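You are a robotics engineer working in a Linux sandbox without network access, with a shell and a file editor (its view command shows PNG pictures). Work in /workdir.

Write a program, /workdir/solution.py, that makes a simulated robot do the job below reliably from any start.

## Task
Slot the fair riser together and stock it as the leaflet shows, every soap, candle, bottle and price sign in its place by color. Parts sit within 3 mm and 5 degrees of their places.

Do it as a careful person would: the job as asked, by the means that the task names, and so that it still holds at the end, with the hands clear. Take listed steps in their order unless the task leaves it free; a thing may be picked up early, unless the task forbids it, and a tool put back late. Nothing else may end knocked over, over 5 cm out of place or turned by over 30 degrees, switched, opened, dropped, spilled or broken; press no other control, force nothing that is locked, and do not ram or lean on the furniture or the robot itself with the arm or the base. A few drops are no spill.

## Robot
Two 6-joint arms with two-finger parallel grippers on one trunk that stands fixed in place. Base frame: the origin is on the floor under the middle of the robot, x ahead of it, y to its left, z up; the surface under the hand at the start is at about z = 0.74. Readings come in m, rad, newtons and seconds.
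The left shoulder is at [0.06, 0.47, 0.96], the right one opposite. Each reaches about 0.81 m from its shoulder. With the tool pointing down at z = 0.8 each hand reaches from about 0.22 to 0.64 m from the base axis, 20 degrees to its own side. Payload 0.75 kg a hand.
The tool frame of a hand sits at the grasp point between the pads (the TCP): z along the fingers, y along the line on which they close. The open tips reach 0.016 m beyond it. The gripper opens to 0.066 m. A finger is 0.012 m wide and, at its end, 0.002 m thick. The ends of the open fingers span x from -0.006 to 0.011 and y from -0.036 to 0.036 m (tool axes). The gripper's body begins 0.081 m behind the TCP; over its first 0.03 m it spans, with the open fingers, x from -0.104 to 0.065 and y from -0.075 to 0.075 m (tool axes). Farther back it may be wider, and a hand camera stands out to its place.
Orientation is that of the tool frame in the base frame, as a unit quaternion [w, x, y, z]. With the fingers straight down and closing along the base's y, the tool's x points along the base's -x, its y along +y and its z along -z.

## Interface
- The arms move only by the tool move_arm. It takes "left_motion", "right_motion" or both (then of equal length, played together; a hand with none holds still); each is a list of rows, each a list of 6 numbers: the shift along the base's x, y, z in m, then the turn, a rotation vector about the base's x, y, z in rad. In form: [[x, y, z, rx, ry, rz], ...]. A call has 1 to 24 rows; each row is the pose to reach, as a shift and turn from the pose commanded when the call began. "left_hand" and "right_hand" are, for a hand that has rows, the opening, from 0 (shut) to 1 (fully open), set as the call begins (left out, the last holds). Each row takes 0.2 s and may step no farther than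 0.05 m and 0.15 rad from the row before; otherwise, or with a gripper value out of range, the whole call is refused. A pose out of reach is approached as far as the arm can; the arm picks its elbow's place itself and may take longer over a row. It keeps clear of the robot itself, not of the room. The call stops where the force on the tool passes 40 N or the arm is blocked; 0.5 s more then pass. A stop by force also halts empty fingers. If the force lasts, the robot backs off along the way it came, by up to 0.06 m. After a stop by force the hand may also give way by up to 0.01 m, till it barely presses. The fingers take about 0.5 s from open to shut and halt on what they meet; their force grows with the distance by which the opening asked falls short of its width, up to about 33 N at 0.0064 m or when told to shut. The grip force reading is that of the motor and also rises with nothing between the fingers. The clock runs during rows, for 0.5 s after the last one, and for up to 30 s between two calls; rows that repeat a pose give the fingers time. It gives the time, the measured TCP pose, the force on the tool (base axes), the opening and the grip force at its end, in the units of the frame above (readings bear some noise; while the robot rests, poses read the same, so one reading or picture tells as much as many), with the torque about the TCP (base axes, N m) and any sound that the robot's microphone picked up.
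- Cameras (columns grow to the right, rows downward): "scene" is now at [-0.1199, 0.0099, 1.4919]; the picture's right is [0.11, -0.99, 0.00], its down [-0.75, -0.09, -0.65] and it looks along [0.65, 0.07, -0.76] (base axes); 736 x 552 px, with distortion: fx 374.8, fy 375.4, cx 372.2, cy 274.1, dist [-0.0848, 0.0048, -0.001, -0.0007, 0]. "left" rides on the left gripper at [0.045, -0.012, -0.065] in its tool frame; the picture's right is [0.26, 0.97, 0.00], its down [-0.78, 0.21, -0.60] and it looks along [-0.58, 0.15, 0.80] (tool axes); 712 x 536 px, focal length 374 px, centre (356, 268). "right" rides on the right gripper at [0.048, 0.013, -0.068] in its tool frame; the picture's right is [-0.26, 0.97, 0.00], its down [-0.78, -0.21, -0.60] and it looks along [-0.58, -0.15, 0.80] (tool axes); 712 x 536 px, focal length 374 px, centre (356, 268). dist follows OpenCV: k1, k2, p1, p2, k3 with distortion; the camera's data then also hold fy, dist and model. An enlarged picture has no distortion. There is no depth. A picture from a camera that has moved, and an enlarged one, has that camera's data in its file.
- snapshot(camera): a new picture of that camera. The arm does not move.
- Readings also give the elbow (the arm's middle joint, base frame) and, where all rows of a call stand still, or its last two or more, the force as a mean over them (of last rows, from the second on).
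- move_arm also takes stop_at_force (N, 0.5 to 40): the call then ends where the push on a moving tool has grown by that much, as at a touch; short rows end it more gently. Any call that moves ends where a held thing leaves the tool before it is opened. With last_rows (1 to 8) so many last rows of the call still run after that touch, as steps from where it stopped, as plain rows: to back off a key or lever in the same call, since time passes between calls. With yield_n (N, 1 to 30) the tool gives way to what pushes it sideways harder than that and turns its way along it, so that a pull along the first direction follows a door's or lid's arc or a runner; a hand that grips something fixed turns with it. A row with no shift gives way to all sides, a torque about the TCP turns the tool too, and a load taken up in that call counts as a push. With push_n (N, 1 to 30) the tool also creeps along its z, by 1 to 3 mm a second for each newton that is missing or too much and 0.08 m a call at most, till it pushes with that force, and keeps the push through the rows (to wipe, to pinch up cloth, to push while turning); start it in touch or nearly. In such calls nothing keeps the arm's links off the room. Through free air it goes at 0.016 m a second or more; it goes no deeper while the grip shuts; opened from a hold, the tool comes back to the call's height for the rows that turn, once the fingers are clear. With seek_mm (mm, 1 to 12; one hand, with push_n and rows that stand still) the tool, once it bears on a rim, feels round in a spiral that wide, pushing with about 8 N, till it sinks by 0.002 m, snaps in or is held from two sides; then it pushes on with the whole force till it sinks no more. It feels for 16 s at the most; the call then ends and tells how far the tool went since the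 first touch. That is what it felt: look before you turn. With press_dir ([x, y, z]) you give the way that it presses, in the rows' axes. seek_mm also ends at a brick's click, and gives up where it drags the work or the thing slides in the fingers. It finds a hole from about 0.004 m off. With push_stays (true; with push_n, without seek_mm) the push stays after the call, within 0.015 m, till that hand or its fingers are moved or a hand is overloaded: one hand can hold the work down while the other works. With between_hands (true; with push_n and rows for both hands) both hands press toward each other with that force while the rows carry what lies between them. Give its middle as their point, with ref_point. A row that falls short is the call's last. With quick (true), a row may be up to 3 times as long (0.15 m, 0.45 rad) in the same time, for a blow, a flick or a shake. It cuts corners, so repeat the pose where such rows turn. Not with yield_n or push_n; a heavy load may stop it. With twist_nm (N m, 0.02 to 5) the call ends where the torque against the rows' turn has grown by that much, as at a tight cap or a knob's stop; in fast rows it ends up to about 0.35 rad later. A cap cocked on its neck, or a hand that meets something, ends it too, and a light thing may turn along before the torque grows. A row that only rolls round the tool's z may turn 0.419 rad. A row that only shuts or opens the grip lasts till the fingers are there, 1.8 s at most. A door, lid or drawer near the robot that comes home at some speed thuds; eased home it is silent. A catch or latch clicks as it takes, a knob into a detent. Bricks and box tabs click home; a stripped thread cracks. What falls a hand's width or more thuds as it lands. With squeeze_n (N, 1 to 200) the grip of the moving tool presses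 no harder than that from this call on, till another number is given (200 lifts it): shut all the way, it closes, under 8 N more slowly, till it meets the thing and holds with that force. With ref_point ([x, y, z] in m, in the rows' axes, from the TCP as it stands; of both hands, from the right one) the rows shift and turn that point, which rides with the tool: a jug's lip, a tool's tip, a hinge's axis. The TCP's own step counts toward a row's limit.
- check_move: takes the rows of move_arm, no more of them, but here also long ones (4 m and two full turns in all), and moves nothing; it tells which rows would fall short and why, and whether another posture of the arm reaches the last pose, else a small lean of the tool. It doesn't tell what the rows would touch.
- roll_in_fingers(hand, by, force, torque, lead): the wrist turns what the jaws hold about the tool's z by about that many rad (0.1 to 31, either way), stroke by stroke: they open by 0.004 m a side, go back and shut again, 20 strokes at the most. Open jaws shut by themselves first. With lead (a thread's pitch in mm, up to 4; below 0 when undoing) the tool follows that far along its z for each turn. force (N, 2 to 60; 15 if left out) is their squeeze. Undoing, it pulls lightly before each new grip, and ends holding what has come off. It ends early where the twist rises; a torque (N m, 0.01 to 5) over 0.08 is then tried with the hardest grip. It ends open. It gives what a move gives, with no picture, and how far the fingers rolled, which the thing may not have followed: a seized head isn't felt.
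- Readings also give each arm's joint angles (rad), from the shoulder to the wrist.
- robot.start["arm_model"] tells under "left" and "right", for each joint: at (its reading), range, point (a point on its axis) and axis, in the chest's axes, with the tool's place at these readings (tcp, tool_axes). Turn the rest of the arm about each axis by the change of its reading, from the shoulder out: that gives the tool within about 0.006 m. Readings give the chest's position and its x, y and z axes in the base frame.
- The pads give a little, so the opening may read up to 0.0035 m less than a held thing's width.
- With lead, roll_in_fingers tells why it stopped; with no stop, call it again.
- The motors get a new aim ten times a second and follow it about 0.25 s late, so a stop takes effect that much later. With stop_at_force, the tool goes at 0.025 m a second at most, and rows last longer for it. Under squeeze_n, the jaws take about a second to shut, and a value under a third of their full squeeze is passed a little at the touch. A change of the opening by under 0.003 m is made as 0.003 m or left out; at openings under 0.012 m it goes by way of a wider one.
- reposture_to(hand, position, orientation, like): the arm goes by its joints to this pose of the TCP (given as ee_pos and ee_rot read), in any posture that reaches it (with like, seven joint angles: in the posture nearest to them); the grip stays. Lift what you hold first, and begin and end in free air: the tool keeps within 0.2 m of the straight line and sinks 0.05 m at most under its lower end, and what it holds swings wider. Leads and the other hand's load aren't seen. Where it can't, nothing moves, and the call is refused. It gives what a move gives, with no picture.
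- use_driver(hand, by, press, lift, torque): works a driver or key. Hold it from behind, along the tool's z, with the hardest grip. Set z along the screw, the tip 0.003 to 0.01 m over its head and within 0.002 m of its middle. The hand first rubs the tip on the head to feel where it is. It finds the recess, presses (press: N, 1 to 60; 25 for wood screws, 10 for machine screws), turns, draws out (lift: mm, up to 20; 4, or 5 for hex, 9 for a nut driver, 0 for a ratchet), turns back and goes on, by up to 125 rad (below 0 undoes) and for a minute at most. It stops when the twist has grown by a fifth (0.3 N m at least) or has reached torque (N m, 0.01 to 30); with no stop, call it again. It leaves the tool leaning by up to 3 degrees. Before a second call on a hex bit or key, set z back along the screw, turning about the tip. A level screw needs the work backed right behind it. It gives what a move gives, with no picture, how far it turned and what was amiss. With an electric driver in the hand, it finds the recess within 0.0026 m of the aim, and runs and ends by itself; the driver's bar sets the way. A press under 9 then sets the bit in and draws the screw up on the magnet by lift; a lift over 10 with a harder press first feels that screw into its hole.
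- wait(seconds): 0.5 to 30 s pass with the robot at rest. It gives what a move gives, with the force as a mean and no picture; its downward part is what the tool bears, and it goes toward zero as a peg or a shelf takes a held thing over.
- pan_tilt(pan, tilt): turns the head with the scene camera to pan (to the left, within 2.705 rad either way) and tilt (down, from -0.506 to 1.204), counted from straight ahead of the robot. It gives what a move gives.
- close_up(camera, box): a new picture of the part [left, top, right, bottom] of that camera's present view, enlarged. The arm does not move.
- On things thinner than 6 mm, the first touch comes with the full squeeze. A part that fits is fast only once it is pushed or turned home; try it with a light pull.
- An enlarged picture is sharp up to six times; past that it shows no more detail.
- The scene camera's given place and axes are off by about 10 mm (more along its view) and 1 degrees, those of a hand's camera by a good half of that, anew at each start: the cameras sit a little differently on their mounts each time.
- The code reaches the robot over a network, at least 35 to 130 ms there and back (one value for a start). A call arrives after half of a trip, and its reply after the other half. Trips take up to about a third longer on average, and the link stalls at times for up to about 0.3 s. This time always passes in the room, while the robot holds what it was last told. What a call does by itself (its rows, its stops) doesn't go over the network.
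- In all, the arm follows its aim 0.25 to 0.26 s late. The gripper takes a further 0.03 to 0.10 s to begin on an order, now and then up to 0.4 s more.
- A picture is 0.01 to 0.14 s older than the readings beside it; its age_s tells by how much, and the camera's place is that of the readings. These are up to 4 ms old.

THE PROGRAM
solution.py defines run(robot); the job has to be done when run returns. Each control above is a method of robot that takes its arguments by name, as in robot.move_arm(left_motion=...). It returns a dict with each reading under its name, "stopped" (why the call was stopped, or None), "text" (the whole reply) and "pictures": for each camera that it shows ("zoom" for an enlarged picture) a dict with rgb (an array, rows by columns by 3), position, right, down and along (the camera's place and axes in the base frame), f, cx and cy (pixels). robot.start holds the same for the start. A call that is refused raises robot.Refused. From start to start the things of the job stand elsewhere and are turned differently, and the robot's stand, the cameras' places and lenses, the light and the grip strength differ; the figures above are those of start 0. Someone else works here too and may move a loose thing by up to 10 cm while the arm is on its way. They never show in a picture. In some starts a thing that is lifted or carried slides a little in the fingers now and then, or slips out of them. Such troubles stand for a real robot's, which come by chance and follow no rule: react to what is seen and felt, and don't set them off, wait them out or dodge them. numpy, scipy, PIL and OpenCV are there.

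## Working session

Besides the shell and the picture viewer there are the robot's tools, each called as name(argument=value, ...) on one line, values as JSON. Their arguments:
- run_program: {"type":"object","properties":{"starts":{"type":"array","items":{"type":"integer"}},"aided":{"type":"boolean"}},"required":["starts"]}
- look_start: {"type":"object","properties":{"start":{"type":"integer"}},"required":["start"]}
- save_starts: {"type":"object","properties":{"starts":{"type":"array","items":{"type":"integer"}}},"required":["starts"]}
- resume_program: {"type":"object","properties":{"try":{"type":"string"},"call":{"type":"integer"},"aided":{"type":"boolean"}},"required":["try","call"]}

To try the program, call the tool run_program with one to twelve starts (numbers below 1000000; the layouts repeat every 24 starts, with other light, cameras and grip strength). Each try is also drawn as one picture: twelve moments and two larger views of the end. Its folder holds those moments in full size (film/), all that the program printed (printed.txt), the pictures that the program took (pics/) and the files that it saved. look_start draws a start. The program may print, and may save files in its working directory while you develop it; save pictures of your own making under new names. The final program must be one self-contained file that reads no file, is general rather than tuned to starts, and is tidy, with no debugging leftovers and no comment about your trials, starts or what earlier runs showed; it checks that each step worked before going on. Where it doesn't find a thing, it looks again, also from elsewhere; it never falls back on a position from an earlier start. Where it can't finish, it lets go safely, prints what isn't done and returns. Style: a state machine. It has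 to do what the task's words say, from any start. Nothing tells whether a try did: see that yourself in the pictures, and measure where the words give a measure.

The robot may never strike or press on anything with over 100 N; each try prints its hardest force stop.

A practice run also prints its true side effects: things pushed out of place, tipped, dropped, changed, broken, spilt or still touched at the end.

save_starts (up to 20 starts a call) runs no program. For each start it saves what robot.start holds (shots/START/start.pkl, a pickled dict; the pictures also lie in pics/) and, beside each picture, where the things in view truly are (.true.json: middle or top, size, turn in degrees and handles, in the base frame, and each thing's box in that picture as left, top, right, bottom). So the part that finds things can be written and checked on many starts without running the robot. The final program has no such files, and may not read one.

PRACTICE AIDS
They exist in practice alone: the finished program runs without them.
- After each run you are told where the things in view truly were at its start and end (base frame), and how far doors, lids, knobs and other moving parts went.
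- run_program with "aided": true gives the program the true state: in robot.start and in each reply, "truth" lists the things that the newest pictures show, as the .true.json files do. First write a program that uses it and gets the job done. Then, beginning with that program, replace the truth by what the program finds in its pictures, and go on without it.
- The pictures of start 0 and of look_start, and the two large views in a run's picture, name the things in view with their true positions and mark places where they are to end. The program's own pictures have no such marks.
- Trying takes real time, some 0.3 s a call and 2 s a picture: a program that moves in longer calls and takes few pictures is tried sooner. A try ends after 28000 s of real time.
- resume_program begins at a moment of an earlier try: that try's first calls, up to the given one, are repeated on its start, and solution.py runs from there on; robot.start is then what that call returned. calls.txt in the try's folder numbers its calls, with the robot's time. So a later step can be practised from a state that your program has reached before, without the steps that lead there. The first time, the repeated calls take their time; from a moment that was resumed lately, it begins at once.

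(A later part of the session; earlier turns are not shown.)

```bash
cd /workdir/dev; sed -n 236,460p src/j_job.py
```

```text
                thing.mark = min(thing.mark, FAIR_MARK)
                workplace.seek(view, [thing], enough=1)
                if thing.pose is None or not workplace.observe([view], [thing], NEAR_TRIES[:2]):
                    thing.lose()
                    return False
                thing.pose = turned_like(thing.shape, expected, thing.pose)
        return (np.array(apart(thing.shape, expected, thing.pose)) < (8 * MM, 10 * DEG)).all()

    def grasp(self):
        arm, thing, giver = self.arm, self.thing, self.rig.other(self.arm)
        arm.glide(thing.pose @ self.hold.tools[0], step=10 * MM)
        arm.set_opening(0)
        if not -4 * MM < arm.opening - self.hold.widths[0] < 2.5 * MM:
            raise Setback(f"the fingers have missed the {thing.name}")
        self.misses = 0
        if thing is self.workplace.base:
            return self.tow
        grip = inverse(arm.pose) @ thing.pose
        pinch = apply(grip @ self.hold.tools[0], PINCH_POINT)
        squaring = pose(pinch * (1, 0, 1), align((grip @ self.hold.tools[0])[:3, 1], LEFT)) @ pose(-pinch)
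        thing.pose, arm.width = arm.pose @ squaring @ grip, arm.opening
        arm.hold(thing)
        thing.doubt = grip_doubt(arm, 2, 2.5)
        if giver.load:
            self.let_go(giver)
            self.park(giver)
        else:
            arm.retreat(UP * lift_of(thing))
        return self.put_away if self.clearing else self.route

    def tow(self):
        """Leads the base a stroke along its way and looks where it has got to; lets go where the hold no longer serves."""
        arm, base, hold = self.arm, self.thing, self.hold.tools[0]
        way, *grip = self.planner.choose_towing((arm, self.hold)) or [[]]
        self.misses += 1
        if len(way) < 2 or grip != [arm, self.hold] or self.misses > MOST_STROKES:
            arm.glide(base.pose @ hold, learning=0)
            self.let_go(arm)
            self.setbacks[base] += 0.5
            base.seated = self.workplace.is_home(base)
            return self.review
        goal = way[:4][-1]
        stroke = difference(base.pose @ hold, goal @ hold)
        lead = np.r_[4 * MM * unit(stroke[:3]), 0, 0, stroke[5].clip(-7 * DEG, 7 * DEG)]
        arm.glide(twist(lead, (goal @ hold)[:3, 3]) @ goal @ hold, step=8 * MM, learning=0)
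        base.pose = shifted(goal, (arm.pose - goal @ hold)[:3, 3] * (1, 1, 0))
        base.doubt = doubt_about(base, arm.pose[:3, 3], np.eye(3), doubt((2, 2, 0.3), (0.1, 0.1, 2)))
        if not self.workplace.observe([self.rig.view(round_about(base.centre, 0.2))], [base]):
            raise Setback("the base is not where it was led")
        return self.tow

    def route(self):
        """Takes the thing to its seat if this hold suits that, else to where it can be taken anew."""
        arm, thing = self.arm, self.thing
        held = Holds([inverse(arm.grip)], [arm.width], [0])
        costs = self.planner.seat_costs(arm, thing, held)[:, 0] + lever_cost(thing.shape, held.tools[0])
        best = (costs.min(), None, None)
        for least, _, transfer in self.planner.transfers(thing) * 3:
            if best[0] > least + 3:
                best = min(best, transfer(thing, arm, held, self.seating) or best, key=lambda option: option[0])
        if not np.isfinite(best[0]):
            raise Setback(f"no way to pass the {thing.name} on")
        _, self.hold, self.goal = best
        if self.goal is not None:
            return self.hand_over if self.hold else self.set_down
        thing.pose = thing.pose @ inverse(thing.shape.symmetries[costs.argmin()])
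        arm.hold(thing)
        return self.bring

    def hand_over(self):
        self.travel(self.arm, self.arm.joints_for(self.goal @ inverse(self.arm.grip)))
        self.arm = self.rig.other(self.arm)
        return self.approach

    def set_down(self):
        arm, thing, tool = self.arm, self.thing, self.goal @ inverse(self.arm.grip)
        self.travel(arm, arm.joints_for(shifted(tool, UP * 0.03)))
        arm.glide(shifted(tool, UP * 0.01))
        arm.nudge(UP * (tool[2, 3] - arm.pose[2, 3] - 2 * MM))
        self.let_go(arm)
        thing.pose, thing.doubt = self.goal, doubt((2.5, 2.5, 0.5), (0.4, 0.4, 3))
        return self.review if self.clearing else self.plan

    # ---- states: seating the thing

    def bring(self):
        arm, thing = self.arm, self.thing
        entry = shifted(self.workplace.seat_of(thing), self.planner.entry_of(thing))
        self.travel(arm, arm.joints_for(entry @ inverse(arm.grip)))
        self.measure_load(2.5, 3)
        return self.align

    def align(self):
        """Holds the thing just over its seat till the cameras show it in line."""
        arm, thing, workplace = self.arm, self.thing, self.workplace
        for bearer in workplace.bearers(thing):
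            bearer.seated = bearer is workplace.base or workplace.is_home(bearer, 4 * MM, 2.5 * DEG)
        if not workplace.is_ready_for(thing):
            return self.put_away
        rise = UP * (thing.depth + HOVER) + RANDOM.normal(0, min(self.misses // 2, 3) * 0.3 * MM, 3) * (1, 1, 0)
        for look in range(3):
            goal = shifted(workplace.seat_of(thing), rise)
            for attempt in range(7):
                if look and misfit(thing, goal) < (0.45 + 0.05 * attempt) * MM:
                    break
                first = not look and not attempt
                arm.settle(shifted(goal, UP * 4 * MM * first) @ inverse(arm.grip), 0.8 if first else 0.35)
                if not look and attempt:
                    break
            if look and not attempt:
                break
            if look < 2:
                thing.doubt = thing.doubt + grip_doubt(arm, 0.5, 0.5) / 10
                self.find_load()
        return self.insert

    def insert(self):
        """Lowers the thing into its seat, and goes on for as long as it sinks."""
        arm, thing, workplace = self.arm, self.thing, self.workplace
        floor, top = workplace.seat_of(thing)[2, 3] + thing.drop, thing.pose[2, 3]
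        heights, step = np.linspace(top, floor - 2 * MM, int((top - floor + 2 * MM) / 0.014) + 2, retstep=True)
        for height in heights[1:]:
            arm.nudge(UP * step)
            if thing.pose[2, 3] > height + 5 * MM:
                break
        aside, above = self.measure_feet()
        if aside > HOME:
            return self.withdraw
        if above < HOME:
            return self.release
        if above < thing.depth - thing.drop - 4 * MM:
            return self.insert if thing.pose[2, 3] < top - 4 * MM else self.withdraw
        return self.feel if self.misses and workplace.bearers(thing) is not workplace.sides else self.withdraw

    def feel(self):
        """The thing stands on the rim of its seat: feels round for the opening."""
        self.arm.feel_round()
        return self.release if max(self.measure_feet()) < HOME else self.withdraw

    def withdraw(self):
        arm, thing = self.arm, self.thing
        arm.retreat(UP * (self.workplace.seat_of(thing)[2, 3] + thing.depth + 12 * MM - thing.pose[2, 3]))
        self.misses += 1
        if self.misses >= MOST_MISSES:
            raise Setback(f"the {thing.name} does not go in")
        self.measure_load(1, 1.5)
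        return self.align

    def release(self):
        thing, workplace = self.thing, self.workplace
        self.let_go(self.arm)
        thing.pose, thing.doubt = workplace.seat_of(thing), SEATED_DOUBT
        self.expect_jolt()
        thing.seated = self.look_at_seat() and workplace.is_home(thing)
        if not thing.seated:
            raise Setback(f"the {thing.name} has not stayed in its place")
        return self.review

    # ---- states: when something has gone wrong

    def recover(self):
        """Sorts out what the hands hold, takes them clear, and starts the step afresh."""
        for arm in self.rig.arms:
            if arm.has_lost_load():
                arm.load.lose()
                arm.hold(None)
            arm.width = arm.opening
        holder = next((arm for arm in self.rig.arms if arm.load), None)
        for arm in self.rig.arms:
            cramped = arm.gaps(arm.q[None], arm.opening, self.workplace.obstacles(arm, but=arm.load), arm.load)[0] < 8 * MM
            if arm is not holder:
                if cramped or arm.load or arm.opening < SHUT:
                    self.let_go(arm)
                if holder:
                    self.park(arm)
        if not holder:
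            return self.review if self.due else self.survey
        self.arm, self.misses = holder, 0
        if holder.gaps(holder.q[None], holder.opening, self.workplace.obstacles(holder, but=holder.load), holder.load)[0] < 8 * MM:
            holder.retreat(UP * (self.thing.depth + 15 * MM))
        if holder.adrift:
            holder.jump(holder.q)
        return self.inspect

    def inspect(self):
        """Finds anew how the thing sits in the fingers, where it may have slid or swung."""
        arm, thing, count = self.arm, self.thing, self.setbacks[self.due]
        if count >= MOST_SETBACKS or count % 4 == 0 and thing.shape.stands_alone:
            return self.put_away
        views = [self.rig.view(round_about(arm.pose[:3, 3], 0.05 + 1.5 * thing.shape.radius)), self.rig.view(arm=arm)]
        pinch = apply(arm.pose, PINCH_POINT)
        guesses = [twist(np.r_[-UP * drop * MM, arm.pose[:3, 1] * angle * DEG], pinch) @ thing.pose
                   for angle in (0, -15, 15, -30, 30, -45, 45, -65, 65, -90, 90) for drop in (0, 14)]
        thing.doubt = grip_doubt(arm, 2.5, 3)
        if not self.workplace.observe(views, [thing], guesses=guesses):
            self.travel(arm, self.planner.choose_display(arm))
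            raise Setback(f"the {thing.name} is not seen in the hand")
        return self.put_away if self.clearing else self.route

    def put_away(self):
        """Puts the held thing on the table, to take it afresh or to leave it."""
        arm, thing = self.arm, self.thing
        reserved = self.workplace.room_for(self.due, 15 * MM) if self.clearing else []
        poses, costs = self.planner.places_to_leave(thing, arm, Holds([inverse(arm.grip)], [arm.width], [0]), reserved)
        if not len(poses):
            raise Setback(f"no room to put the {thing.name} down")
        self.goal, self.clearing = poses[costs.argmin()], True
        return self.set_down

    def report(self):
        print("Not done:", ", ".join(thing.name for thing in self.workplace.things if not thing.seated))


def run(robot):
    job = Job(robot)
    job.run(job.survey)
```

```bash
cd /workdir/dev; cat src/h_workplace.py; cat src/f_finder.py
```

```text
# ---------------------------------------------------------------- what stands where

PARKED = {"left": frame([0.36, 0.40, 1.17], [0.35, -0.1, -1], LEFT),
          "right": frame([0.33, -0.27, 1.2], [0.35, 0.2, -1], LEFT)}
PANORAMA_FOCAL = 900
TURNING_ROOM = bare_shape((-260, 170, -165, 250, -9, 40))
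SURE_MARK, FAIR_MARK, LEAST_MARK = 0.3, 0.12, 0.06
GOOD_FIT, FAIR_FIT = 0.64, 0.5
# Tries at a fit: a factor for how far off the thing may be, and a share of the first doubt about the arms.
NEAR_TRIES = ((1, 0), (1, 0), (1, 0.01), (1, 0.01), (1, 0.1), (1, 0.1), (1, 0.5), (1, 0.5))
WIDE_TRIES = NEAR_TRIES[:2] + ((2.5, 0), (2.5, 0), (5, 0), (5, 0)) + NEAR_TRIES[2:]
Outcome = namedtuple("Outcome", "rank quality found mistrust of_arms of_things poses", defaults=(0, 0, 0, 0, (), (), None))


class Thing(Body):
    """A part of the kit, due at a step of the leaflet, which belongs at `seat` in the frame of `support`.

    It may wait in one of `slots`. It enters `depth` millimetres and is let go `drop` millimetres short of that.
    """

    def __init__(self, step, name, shape, support=None, seat=None, depth=0, slots=(), drop=0):
        super().__init__(name, shape)
        self.step, self.support, self.seat, self.slots = step, support, seat, slots
        self.depth, self.drop = depth * MM, drop * MM
        self.mark, self.last_pose = 0, None
        self.seated = False

    def lose(self):
        if self.pose is not None:
            self.last_pose = self.pose
        self.pose, self.mark, self.seated = None, 0, False


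def kit():
    """The parts in the order of the leaflet's steps."""
    base = Thing(1, "base", base_shape())
    side = side_shape()
    things = [base] + [Thing(2, f"{name} side", side, base, place(0, y, 3), 11, RACK_SLOTS)
                       for name, y in (("left", 136), ("right", -136))]
    shelves = {goods: Thing(3 + tier / 10, f"{goods} shelf", shelf_shape(goods), base, place(x, 0, z + 3, -90), 12)
               for tier, (goods, (x, z)) in enumerate(STEPS.items())}
    things += shelves.values()
    things.append(Thing(4, "header", board_shape("slate", 56, 20), base, place(111, 0, 186, 90), 42, RACK_SLOTS))
    things.append(Thing(4, "rail", board_shape("coral", 26, 12.5), base, place(-111, 0, 14, 90), 25, RACK_SLOTS, drop=7))
    for step, goods, shape in ((5, "bottle", bottle_shape), (5, "candle", candle_shape), (6, "soap", soap_shape)):
        things += [Thing(step, f"{colour} {goods}", shape(colour), shelves[goods], place(x, 0, POCKET_FLOOR), 5)
                   for colour, x in zip(COLOURS[goods], POCKETS_X)]
    return things + [Thing(7, f"{colour} sign", sign_shape(colour), shelves[goods], place(SIGN_X, 0, SIGN_FLOOR),
                           12 - SIGN_FLOOR, HOLDER_SLOTS) for goods, colour in SIGN_COLOURS.items()]


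class Workplace:
    """The bench and the things on it, as the cameras have shown them."""

    def __init__(self, rig):
        self.rig = rig
        self.bench = Body("bench", bench_shape(), pose([0.5, 0.14, TRAY_TOP]))
        self.room = Body("room", room_shape(), self.bench.pose)
        self.things = kit()
        self.base, self.sides = self.things[0], self.things[1:3]

    def known(self, but=None):
        return [thing for thing in self.things if thing.pose is not None and thing is not but]

    def neighbours(self, bodies, within):
        """The loose things that could stand elsewhere and are so near to the bodies, the nearest first."""
        gaps = {thing: clearance(apply(thing.pose, thing.shape.probes)[None], 0, bodies, 0.1)[0] for thing in self.known()
                if thing.shape.stands_alone and not thing.seated and thing.name != bodies[0].name}
        return sorted((thing for thing in gaps if gaps[thing] < within), key=gaps.get)

    def room_for(self, thing, rise):
        """The room that the thing needs: where it lies, raised by so much, and for the base the room to turn it."""
        turning = [Body(thing.name, TURNING_ROOM, self.bench.pose)] * (thing is self.base)
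        return [Body(thing.name, thing.shape, shifted(thing.pose, UP * rise))] + turning

    def hindrances(self, thing):
        """The loose things that lie on the thing or in its way."""
        return self.neighbours(self.room_for(thing, 6 * MM), -3 * MM)

    def riser(self):
        return [self.base] + [thing for thing in self.things[1:] if thing.seated]

    def obstacles(self, arm, but=None):
        return self.known(but) + [self.bench, self.room] + self.rig.other(arm).bodies()

    def seat_of(self, thing):
        """Where the thing belongs; what spans the two sides is set by them."""
        seat = thing.support.pose @ thing.seat
        if self.bearers(thing) is self.sides:
            left, right = (apply(side.pose, thing.seat[:3, 3] - UP * side.seat[2, 3]) for side in self.sides)
            seat = pose((left + right) / 2, align(self.base.pose[:3, 1], unit(left - right)) @ seat[:3, :3])
        return seat

    def is_home(self, thing, shift=2.5 * MM, angle=4 * DEG):
        if thing.pose is not None and thing is self.base:
            return len(self.riser()) > 1 or (np.array(apart(thing.shape, thing.pose, self.bench.pose)) < (25 * MM, 4 * DEG)).all()
        if thing.pose is None or not self.is_ready_for(thing):
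            return False
        return (np.array(apart(thing.shape, thing.pose, self.seat_of(thing))) < (shift, angle)).all()

    def bearers(self, thing):
        """The parts that hold the thing when it is home."""
        return self.sides if thing.support is self.base and thing not in self.sides else [thing.support]

    def is_ready_for(self, thing):
        return all(bearer.seated for bearer in self.bearers(thing))

    def panorama(self):
        """The whole table, stitched from three enlarged pictures."""
        tiles = [self.rig.view(corners(0.2, 0.78, y - 0.2, y + 0.2, 0.74, 0.8)) for y in (0.58, 0.15, -0.28)]
        bounds = np.vstack([(np.array([(0, 0), tile.size]) - tile.centre) / tile.focal for tile in tiles])
        centre, size = -bounds.min(0) * PANORAMA_FOCAL, (np.ptp(bounds, axis=0) * PANORAMA_FOCAL).astype(int)
        rgb = np.zeros((*size[::-1], 3), np.uint8)
        for tile in tiles:
            scale = PANORAMA_FOCAL / tile.focal
            cv2.warpAffine(tile.rgb, np.c_[scale * np.eye(2), centre - scale * tile.centre], size, rgb,
                           borderMode=cv2.BORDER_TRANSPARENT)
        picture = {"rgb": rgb, "f": PANORAMA_FOCAL, "cx": centre[0] + 0.5, "cy": centre[1] + 0.5}
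        return View(picture, self.rig.head, self.rig.bodies())

    def find_bench(self, view):
        """Finds the tray with its rack, and from it the head camera's true pose."""
        finder, shape, given = Finder(view, self.bench, self.room, []), self.bench.shape, view.pose
        finder.prepare(shape, finder.covered(view.screens))
        turns = about(2, finder.random.uniform(-0.07, 0.07, 20000))
        centres = finder.random.uniform((0.3, -0.2, TRAY_TOP), (0.7, 0.45, TRAY_TOP), (20000, 3)) + turns @ shape.centre
        guesses = finder.breed(shape, lambda places: np.full(len(places), TRAY_TOP + shape.box[:, 2].min()), turns, centres)
        both, results = [self.bench, self.room], []

        def fit_from(guess):
            self.bench.pose, self.room.pose, view.pose = guess, guess, given
            for shift in (12, 5):
                unknowns = [Unknown(bodies, guess[:3, 3], doubt((shift, shift, 0), (0, 0, shift * share)))
                            for bodies, share in ((both, 0.25), ([self.room], 0.06))]
                fit = Fit([view], both, both, unknowns + [Unknown([view], view.eye, doubt(10, 0.9))], len(results))
            results.append((fit.score()[0], self.bench.pose, self.room.pose, view.pose))
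            results.sort(key=lambda result: -result[0])

        for guess in guesses[:3] * 2:
            fit_from(guess)
        for offset in ((0, 20), (0, -20), (15, 0), (-15, 0), (0, 40), (0, -40), (0, 10), (0, -10)):
            fit_from(results[0][1] @ place(*offset))
        score, self.bench.pose, self.room.pose, view.pose = results[0]
        if score < 0.42:
            raise Setback("the tray is not in view")
        self.rig.head = view.pose

    def seek(self, view, things, enough=SURE_MARK):
        """Checks the things as far as the view shows them, and searches it for those whose mark is not enough."""
        finder = Finder(view, self.bench, self.room, self.known())
        things = sorted(things, key=lambda t: (not t.shape.bears_things, -t.shape.radius.round(1), np.ptp(t.shape.box[:, 2])))
        guesses = {thing: [] if thing.pose is None else [thing.pose] for thing in things}
        for thing in things:
            others = self.known(but=thing)
            if thing.pose is not None and finder.paint_match(thing, others)[1] > 0.4:
                mark, found = finder.best_of(thing, [thing.pose], others)
                if mark < min(FAIR_MARK, thing.mark / 2) or apart(thing.shape, thing.pose, found.pose)[0] > 6 * MM:
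                    thing.lose()
        for thing in things:
            if thing.mark >= enough or thing.seated:
                continue
            others = self.known(but=thing)
            slots = [self.bench.pose @ slot for slot in thing.slots]
            guesses[thing] += [slot @ half_turn for slot in slots for half_turn in HALF_TURNS
                               if all(np.linalg.norm(slot[:3, 3] - other.pose[:3, 3]) > 15 * MM for other in others)]
            mark, found = finder.best_of(thing, guesses[thing], others)
            if mark < (FAIR_MARK if thing.slots and thing.last_pose is None else enough):
                mark, found = max((mark, found), finder.search(thing, others), key=lambda result: result[0])
            if mark > max(thing.mark, LEAST_MARK):
                thing.pose, thing.doubt, thing.mark = found.pose, found.doubt + doubt((2.5, 2.5, 0.5), (0.3, 0.3, 1)), mark
                if thing is self.base and self.read_lettering(view):
                    thing.pose = (finder.best_of(thing, [thing.pose], others)[1] or thing).pose

    def read_lettering(self, view):
        """Turns what is known of the base round if the word on its front shows at the other edge."""
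        vote = 0
        for sign, half_turn in zip((1, -1), HALF_TURNS):
            points = apply(self.base.pose @ half_turn, LETTERING)
            shown = view.shows(points + MM * UP, self.known(but=self.base))
            if shown.mean() > 0.6:
                dark, light = np.percentile(sample(view.smooth, view.project(points[shown])[0][None]).mean(2), (4, 96))
                vote += sign * (1 - dark / light - 0.25)
        if vote < -0.08:
            self.base.pose = self.base.pose @ HALF_TURNS[1]
        return vote < -0.08

    def observe(self, views, loose=(), tries=WIDE_TRIES, guesses=()):
        """Fits the arms, the riser and the loose things to the views; returns 0 if the fit is poor.

        The first loose thing is the one that matters: it is tried farther and farther off, and at the guesses,
        its paint tells which try is best, and the share of its edges that were found is returned.
        """
        loose, key = list(loose), list(loose)[:1]
        arms = [arm for arm in self.rig.arms if arm.load in loose or any(view.arm is arm for view in views)]
        marks = [thing for thing in self.known() if thing in loose or thing.mark > SURE_MARK and thing.shape.radius > 0.1
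                 and all(thing is not arm.load for arm in self.rig.arms)]
        finders = [(Finder(view, self.bench, self.room, self.known()), thing) for view in views for thing in key]
        before, best = {member: member.pose for member in self.known() + self.rig.arms + views}, Outcome()
        for count, (guess, (scale, mistrust)) in enumerate([(None, each) for each in tries] + [(each, (3, 0)) for each in guesses]):
            if guess is not None:
                loose[0].pose = guess
            of_arms = [arm.unknown(views, mistrust) for arm in arms]
            of_things = [Unknown(self.riser(), self.base.centre, self.base.doubt)] if self.base in marks else []
            of_things += [Unknown([thing], thing.centre, thing.doubt * (scale ** 2 if thing in loose else 1))
                          for thing in marks if thing is not self.base and (thing in loose or not thing.seated)]
            unknowns = of_arms + of_things + [Unknown([view], view.eye, doubt(1, 0.1)) for view in views if not view.arm]
            fit = Fit(views, marks + [self.bench], self.known() + [self.bench], unknowns, count)
            quality = fit.quality(key) - 0.003 * count
            rank = quality + sum(finder.painted(thing, self.known(but=thing)) for finder, thing in finders) / len(views) * 0.7
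            if quality > (GOOD_FIT if mistrust else FAIR_FIT) and rank > best.rank:
                best = Outcome(rank, quality, fit.score(key or None)[0], mistrust, of_arms, of_things,
                               {member: member.pose for member in before})
            put_back(before)
            if best.quality > GOOD_FIT:
                break
        put_back(best.poses or before)
        for arm, unknown in zip(arms, best.of_arms):
            arm.learn(unknown, best.mistrust, best.quality > (GOOD_FIT + FAIR_FIT) / 2)
        for unknown in best.of_things:
            unknown.members[0].doubt = unknown.covariance + doubt((0.2, 0.2, 0.05), (0.02, 0.02, 0.05))
        return best.found


def put_back(poses):
    for member, old_pose in poses.items():
        member.pose = old_pose


# ---------------------------------------------------------------- finding things

# Each paint in light and in shade, as log(red/green), log(blue/green) and log(brightness),
# counted from the colour of the tray.
PAINTS = {
    "blue": ((-0.47, 0.78, -0.15), (-0.28, 0.62, -0.95), (-0.2, 0.49, -0.65)), "pink": ((0.12, 0.45, 0.35), (0.24, 0.33, -0.55)),
    "green": ((-0.36, 0.03, 0.15), (-0.54, -0.14, -0.4), (-0.26, -0.06, -0.6)),
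    "purple": ((0, 0.67, 0.25), (0.09, 0.8, -0.3), (0.05, 0.5, -0.55)),
    "red": ((0.8, 0.33, -0.45), (0.8, -0.2, -1.35)), "coral": ((0.55, 0.25, -0.1), (0.47, 0.02, -0.85), (0.68, -0.08, -1.25)),
    "teal": ((-0.78, 0.38, -0.1), (-0.26, 0.08, -0.75)), "yellow": ((-0.04, -0.52, 0.1), (0.08, -0.75, -0.7)),
    "orange": ((0.33, -0.28, -0.05), (0.48, -0.45, -0.65), (0.26, -0.29, -0.5)),
    "white": ((-0.17, 0.34, 0.5), (-0.08, 0.15, -0.3)),
    "tin": ((-0.2, 0.37, 0.35), (-0.12, 0.3, -0.3)), "sage": ((-0.3, 0.22, 0.15), (-0.28, 0.16, -0.3), (-0.15, 0.05, -1.15)),
    "slate": ((-0.28, 0.36, -0.8), (-0.08, 0.2, -1.6)), "cherry": ((0.17, -0.14, 0), (0.21, -0.18, -0.4)),
    "slot": ((0.12, 0.02, -0.85), (0.2, -0.15, -0.9), (0.4, -0.57, -1.7), (0.55, -0.8, -2.3)),
    "walnut": ((0.04, 0.2, -0.8), (0.18, -0.1, -1.15)), "mat": ((-0.6, 0.16, -0.35), (-0.55, 0.1, -0.6)),
}
SHADES = np.stack(np.meshgrid(np.arange(-1.2, 1.2, 0.04), np.arange(-1.2, 1.2, 0.04),
                              np.arange(-2.4, 1.2, 0.15), indexing="ij"), -1)
RESTS = np.array([np.eye(3), about(0, np.pi / 2), about(0, -np.pi / 2),
                  about(1, np.pi / 2), about(1, -np.pi / 2), about(0, np.pi)])
SEATED_DOUBT = doubt(1.5, 1.5)
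# Rounds of a search: the blur that is used, and the size of the steps.
ROUNDS = ((0, 1), (0, 0.6), (1, 0.35), (1, 0.2), (2, 0.1), (2, 0))
TUMBLING_ROUNDS = ((0, 1), (0, 1), (0, 0.8), (0, 0.6), (0, 0.4), (1, 0.3), (1, 0.2), (1, 0.15), (2, 0.1), (2, 0))


@cache
def paint_table(paint):
    """How much each shade is like the paint; in the dark, hue tells little."""
    tones = [np.add(a, np.subtract(b, a) * share) for a, b in itertools.combinations(PAINTS[paint], 2)
             for share in np.linspace(0, 1, 6)]
    spread = np.array([0.09, 0.12, 0.3]) + (-1.7 - SHADES[..., 2:]).clip(0) * (0.3, 0.5, 0)
    distance = np.min([(((SHADES - tone) / spread) ** 2).sum(-1) for tone in tones], 0)
    return np.exp(-0.5 * distance).astype(np.float32).ravel()


def leans(thing):
    return (RESTS[np.nonzero(thing.shape.rests)][:, 2] @ thing.pose[2, :3]).max() < np.cos(4 * DEG)


class Ground:
    """The height of the surface on which a thing would rest, all over the table."""

    CELL = 2 * MM

    def __init__(self, bench, things):
        self.map = np.full((700, 900), -1, np.float32)
        tops = [apply(bench.pose, solid.corners) for solid in bench.shape.solids[:2]]
        tops += [thing.box for thing in things if thing.shape.bears_things]
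        for top in sorted(tops, key=lambda points: points[:, 2].max()):
            outline = cv2.convexHull(self.cells(top)[:, ::-1].astype(np.int32))
            cv2.fillConvexPoly(self.map, outline, float(np.sort(top[:, 2])[4:].mean()))

    def cells(self, points):
        return np.clip(np.rint((points[..., :2] + (0.1, 0.9)) / self.CELL).astype(int), 0, (699, 899))

    def height(self, points):
        cells = self.cells(points)
        return self.map[cells[..., 0], cells[..., 1]]

    def resting_doubt(self, thing, eye):
        """A thing that lies over an edge may lean, one on even ground doesn't, and one that leans may be anywhere."""
        if leans(thing):
            spread, ray = doubt(5, 8), unit(thing.centre - eye) * thing.shape.radius / 5
            spread[:3, :3] += np.outer(ray, ray)
            return spread
        if np.ptp(self.height(thing.box)) < 3 * MM:
            return doubt((4, 4, 1.2), (0.6, 0.6, 4))
        lean = min(12, 0.4 / thing.shape.radius + 2)
        return doubt(5, (lean, lean, 4))


class Finder:
    """Searches one view for things, by their paint and their edges."""

    BLURS = (5, 2.5, 1.2)

    def __init__(self, view, bench, room, things):
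        self.view, self.bench, self.room = view, bench, room
        self.random = np.random.default_rng(int(view.rgb[::16, ::16].sum()))
        tray = apply(bench.pose, self.random.uniform((-0.2, -0.43, 0.001), (0.13, 0.43, 0.001), (1500, 3)))
        tray = tray[view.shows(tray, things)]
        colours = (sample(view.smooth, view.project(tray)[0][None]) if len(tray) > 20 else view.smooth).reshape(-1, 3)
        bright = colours[np.argsort(colours[:, 1])[len(colours) * 55 // 100:len(colours) * 85 // 100]]
        tones = np.log(view.smooth * 1.08 / np.median(bright, 0).clip(20) + 0.02)
        features = (tones[..., 0] - tones[..., 1], tones[..., 2] - tones[..., 1], tones.mean(2))
        origin, step = SHADES[0, 0, 0], SHADES[1, 1, 1] - SHADES[0, 0, 0]
        self.shades = np.ravel_multi_index([np.rint((f - o) / s).astype(int) for f, o, s in zip(features, origin, step)],
                                           SHADES.shape[:3], mode="clip")

    @cached_property
    def grain(self):
        """Which way the edges run at each pixel, as a doubled angle, for each blur."""
        dx, dy = (cv2.Sobel(self.view.smooth, cv2.CV_32F, *order, scale=1 / 8) for order in ((1, 0), (0, 1)))
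        grain = np.dstack([(dy * dy - dx * dx).sum(2), -2 * (dx * dy).sum(2)])
        grain /= (dx * dx + dy * dy).sum(2)[..., None] + 40
        return [cv2.GaussianBlur(grain, (0, 0), blur) * np.float32(np.sqrt(blur)) for blur in self.BLURS]

    def likeness(self, paint):
        return paint_table(paint)[self.shades]

    def covered(self, bodies):
        """Where the bodies fill the view."""
        mask = np.zeros(self.shades.shape, np.uint8)
        for body in bodies:
            for solid in body.shape.solids:
                pixels, depth = self.view.project(apply(body.pose, solid.corners))
                if depth.min() > 0.005:
                    cv2.fillConvexPoly(mask, cv2.convexHull(np.rint(pixels).astype(np.int32)), 1)
        return mask > 0

    def rate(self, shape, turns, places, level, tumbling):
        """How well the shape would match at each of many poses; a tumbling one should also fill its patch of paint."""
        view = self.view
        turns, places = view.pose[:3, :3].T @ turns, apply(inverse(view.pose), places)
        eyes = -np.einsum("nji,nj->ni", turns, places)
        turns, places = turns.astype(np.float32), places.astype(np.float32)[..., None]

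        def pixels(seen):
            return (seen[:, :2] / seen[:, 2:].clip(0.01) * view.focal).transpose(0, 2, 1) + view.centre

        painted = area = 0
        for paint, skin in self.skin.items():
            shown = (eyes @ skin[:, 1].T - (skin[:, 0] * skin[:, 1]).sum(1)).clip(0) / np.linalg.norm(eyes, axis=1)[:, None]
            values = sample(self.maps[paint][level], pixels(turns @ skin[:, 0].T + places))
            painted += (values * shown).sum(1) / shown.sum(1).clip(0.5) / len(self.skin)
            area += shown.mean(1)
        edges = shape.edges[self.some_edges].astype(np.float32)
        seen, heading = turns @ edges[:, 0].T + places, turns @ edges[:, 1].T
        u, v = (heading[:, i] * seen[:, 2] - seen[:, i] * heading[:, 2] for i in (0, 1))
        grain = sample(self.grain[level], pixels(seen))
        lined = (grain[..., 0] * (u * u - v * v) + grain[..., 1] * 2 * u * v) / (u * u + v * v + 1e-9)
        shown = facing(shape, eyes, self.some_edges)
        return painted * (painted * area if tumbling else 1) * (0.4 + (lined * shown).sum(1) / shown.sum(1).clip(8))

    def prepare(self, shape, covered):
        self.skin = {paint: self.random.permutation(skin)[:96 // len(shape.skin)].astype(np.float32)
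                     for paint, skin in shape.skin.items()}
        plain, boost = np.where(covered, 0.25, 1).astype(np.float32), 1 if shape.stands_alone else 2
        self.maps = {paint: [cv2.GaussianBlur((boost * self.likeness(paint)).clip(0, 1) * plain, (0, 0), blur * 0.6)
                             for blur in self.BLURS] for paint in shape.skin}
        bends = np.linalg.norm(np.cross(shape.edges[:, 2], shape.edges[:, 3]), axis=1)
        share = np.where(shape.edge_kind == OUTLINE, 0.3 * bends, 1) * np.sqrt(shape.edge_trust)
        self.some_edges = self.random.choice(len(share), 90, False, share / share.sum())

    def scatter(self, shape, ground, covered, turns):
        """For each of the turns, a place that puts a painted spot of the shape on a pixel of that colour."""
        pixels, spots = [], []
        for (paint, skin), some in zip(self.skin.items(), np.array_split(turns, len(self.skin))):
            weight = (self.maps[paint][-1] * ~covered)[::2, ::2].astype(float) ** 2
            weight = (weight / (0.03 + cv2.blur(weight, (41, 41))).clip(0.03)).ravel() + 1e-12
            chosen = self.random.choice(len(weight), len(some), p=weight / weight.sum())
            pixels.append(2 * np.array(np.unravel_index(chosen, covered[::2, ::2].shape)[::-1]).T)
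            spots.append(self.random.choice(skin[:, 0], len(some)))
        rays, arms = self.view.rays(np.vstack(pixels)), np.einsum("nij,nj->ni", turns, np.vstack(spots) - shape.centre)
        levels = np.where(self.random.random(len(turns)) < 0.75, TRAY_TOP - 0.004,
                          self.random.choice(np.unique(ground.map)[1:], len(turns)))
        rise = levels + arms[:, 2] + shape.depth_below(turns) - self.view.eye[2]
        return self.view.eye + rays * (rise / np.minimum(rays[:, 2], -0.05))[:, None] - arms

    def breed(self, shape, ground, turns, centres, tumbling=False):
        """Keeps the best poses and tries others near them, ever nearer; returns the best apart."""
        eye = self.view.eye
        rounds, (families, family, children) = (TUMBLING_ROUNDS, (20, 5, 30)) if tumbling else (ROUNDS, (6, 12, 14))
        spin = np.full(3, 0.2) if tumbling else UP * 0.012 / shape.radius
        for level, step in rounds:
            heights = ground(centres).clip(0.7) + shape.depth_below(turns)
            centres = eye + (centres - eye) * ((heights - eye[2]) / (centres[:, 2] - eye[2]))[:, None]
            rating = self.rate(shape, turns, centres - turns @ shape.centre, level, tumbling) * (ground(centres) > 0)
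            order, leaders, chosen = np.argsort(-rating)[:100 * families], [], []
            while len(order) and len(leaders) < families:
                cosines = (turns[order] * turns[order[0]]).sum(1)[:, [2] if shape.is_round else [0, 2]]
                parallel = (cosines > 0.85 if tumbling else abs(cosines) > 0.7).all(1)
                alike = (np.linalg.norm(centres[order] - centres[order[0]], axis=1) < (0.04 if tumbling else 0.025)) & parallel
                leaders.append(order[0])
                chosen += list(order[alike][:family])
                order = order[~alike]
            if step:
                parents = np.repeat(chosen, children)
                noise = self.random.standard_normal((len(parents), 6)) * step * (np.arange(len(parents)) % children > 0)[:, None]
                turns = Rotation.from_rotvec(noise[:, 3:] * spin).as_matrix() @ turns[parents]
                centres = centres[parents] + noise[:, :3] * (7 * MM + 0.05 * shape.radius) * (1, 1, 0)
        return [pose(centres[i] - turns[i] @ shape.centre, turns[i]) for i in leaders]

    def paint_match(self, thing, bodies):
        """The mean likeness of the thing's skin where it shows, and the share of it that shows."""
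        means, shares = [], []
        for paint, skin in thing.shape.skin.items():
            points, normals = apply(thing.pose, skin[:, 0]), skin[:, 1] @ thing.pose[:3, :3].T
            area = ((self.view.eye - points) * normals).sum(1).clip(0)
            shown = (area > 0) & self.view.shows(points + MM * normals, bodies)
            shares.append(area[shown].sum() / max(area.sum(), 1e-6))
            if shown.any():
                columns, rows = np.rint(self.view.project(points[shown])[0].clip(0, self.view.size - 1)).astype(int).T
                means.append(np.average(paint_table(paint)[self.shades[rows, columns]], 0, area[shown]))
        return np.prod(means) ** (1 / len(means)) if means else 0, np.mean(shares)

    def painted(self, thing, bodies):
        likeness, share = self.paint_match(thing, bodies)
        return likeness * np.sqrt(share)

    def is_slotted(self, thing, guess):
        gaps = [apart(thing.shape, guess, self.bench.pose @ slot) for slot in thing.slots]
        return thing.seated or any(shift < 15 * MM and angle < 8 * DEG for shift, angle in gaps)

    def best_of(self, thing, guesses, others, solids=()):
        """The guess that fits best, as a mark and a body with its doubt.

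        It should not be sunk in the solids, and a plate that is out of its slot is easily mistaken if seen edge-on.
        """
        ground, best = Ground(self.bench, others), (0, None)
        guesses = [guess @ lookalike for guess in guesses
                   for lookalike in thing.shape.lookalikes[:1 if self.is_slotted(thing, guess) else None]]
        for guess, loosely in itertools.product(guesses, (False,) if thing.seated else (False, True)):
            trial = Body(thing.name, thing.shape, guess)
            if self.painted(trial, others) < max(0.1, best[0]):
                continue
            spread = ground.resting_doubt(trial, self.view.eye) if loosely else SEATED_DOUBT
            for share in (1, 0.3, 0.05) if loosely and leans(trial) else (1,):
                unknown = Unknown([trial], trial.centre, share * spread)
                edges, support = Fit([self.view], [trial], others + [trial, self.bench], [unknown]).score()
            trial.doubt = unknown.covariance
            sunk = clearance(apply(trial.pose, trial.shape.probes)[None], 0, solids)[0] < -3.5 * MM
            mark = edges * self.painted(trial, others) * min(1, support / 20) * (0.5 if sunk else 1)
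            if thing.slots and not self.is_slotted(thing, trial.pose):
                mark *= edges * abs(unit(trial.centre - self.view.eye) @ trial.pose[:3, 1]) ** 0.3
            best = max(best, (mark, trial), key=lambda result: result[0])
        return best

    def search(self, thing, others):
        """Looks for the thing all over the view: resting on a side, and if it leans or has got lost, turned anyhow."""
        shape, ground, solids = thing.shape, Ground(self.bench, others), others + [self.room]
        covered = self.covered([other for other in others if not other.shape.bears_things] + self.view.screens + [self.room])
        self.prepare(shape, covered)
        count = int(5000 + 50000 * shape.radius)
        turns = about(2, self.random.uniform(0, 2 * np.pi, count)) @ RESTS[self.random.choice(6, count, p=shape.rests)]
        best = self.best_of(thing, self.breed(shape, ground.height, turns, self.scatter(shape, ground, covered, turns)), others, solids)
        hint = best[1].pose if best[0] > 0.25 and leans(best[1]) else thing.last_pose
        if best[0] < 0.55 and hint is not None:
            swings = self.random.standard_normal((20000, 3)) * self.random.choice((0.3, 0.6, 1.2, 3), (20000, 1))
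            turns = Rotation.from_rotvec(swings).as_matrix() @ hint[:3, :3]
            guesses = self.breed(shape, ground.height, turns, self.scatter(shape, ground, covered, turns), tumbling=True)
            best = max(best, self.best_of(thing, guesses, others, solids), key=lambda result: result[0])
        return best
```

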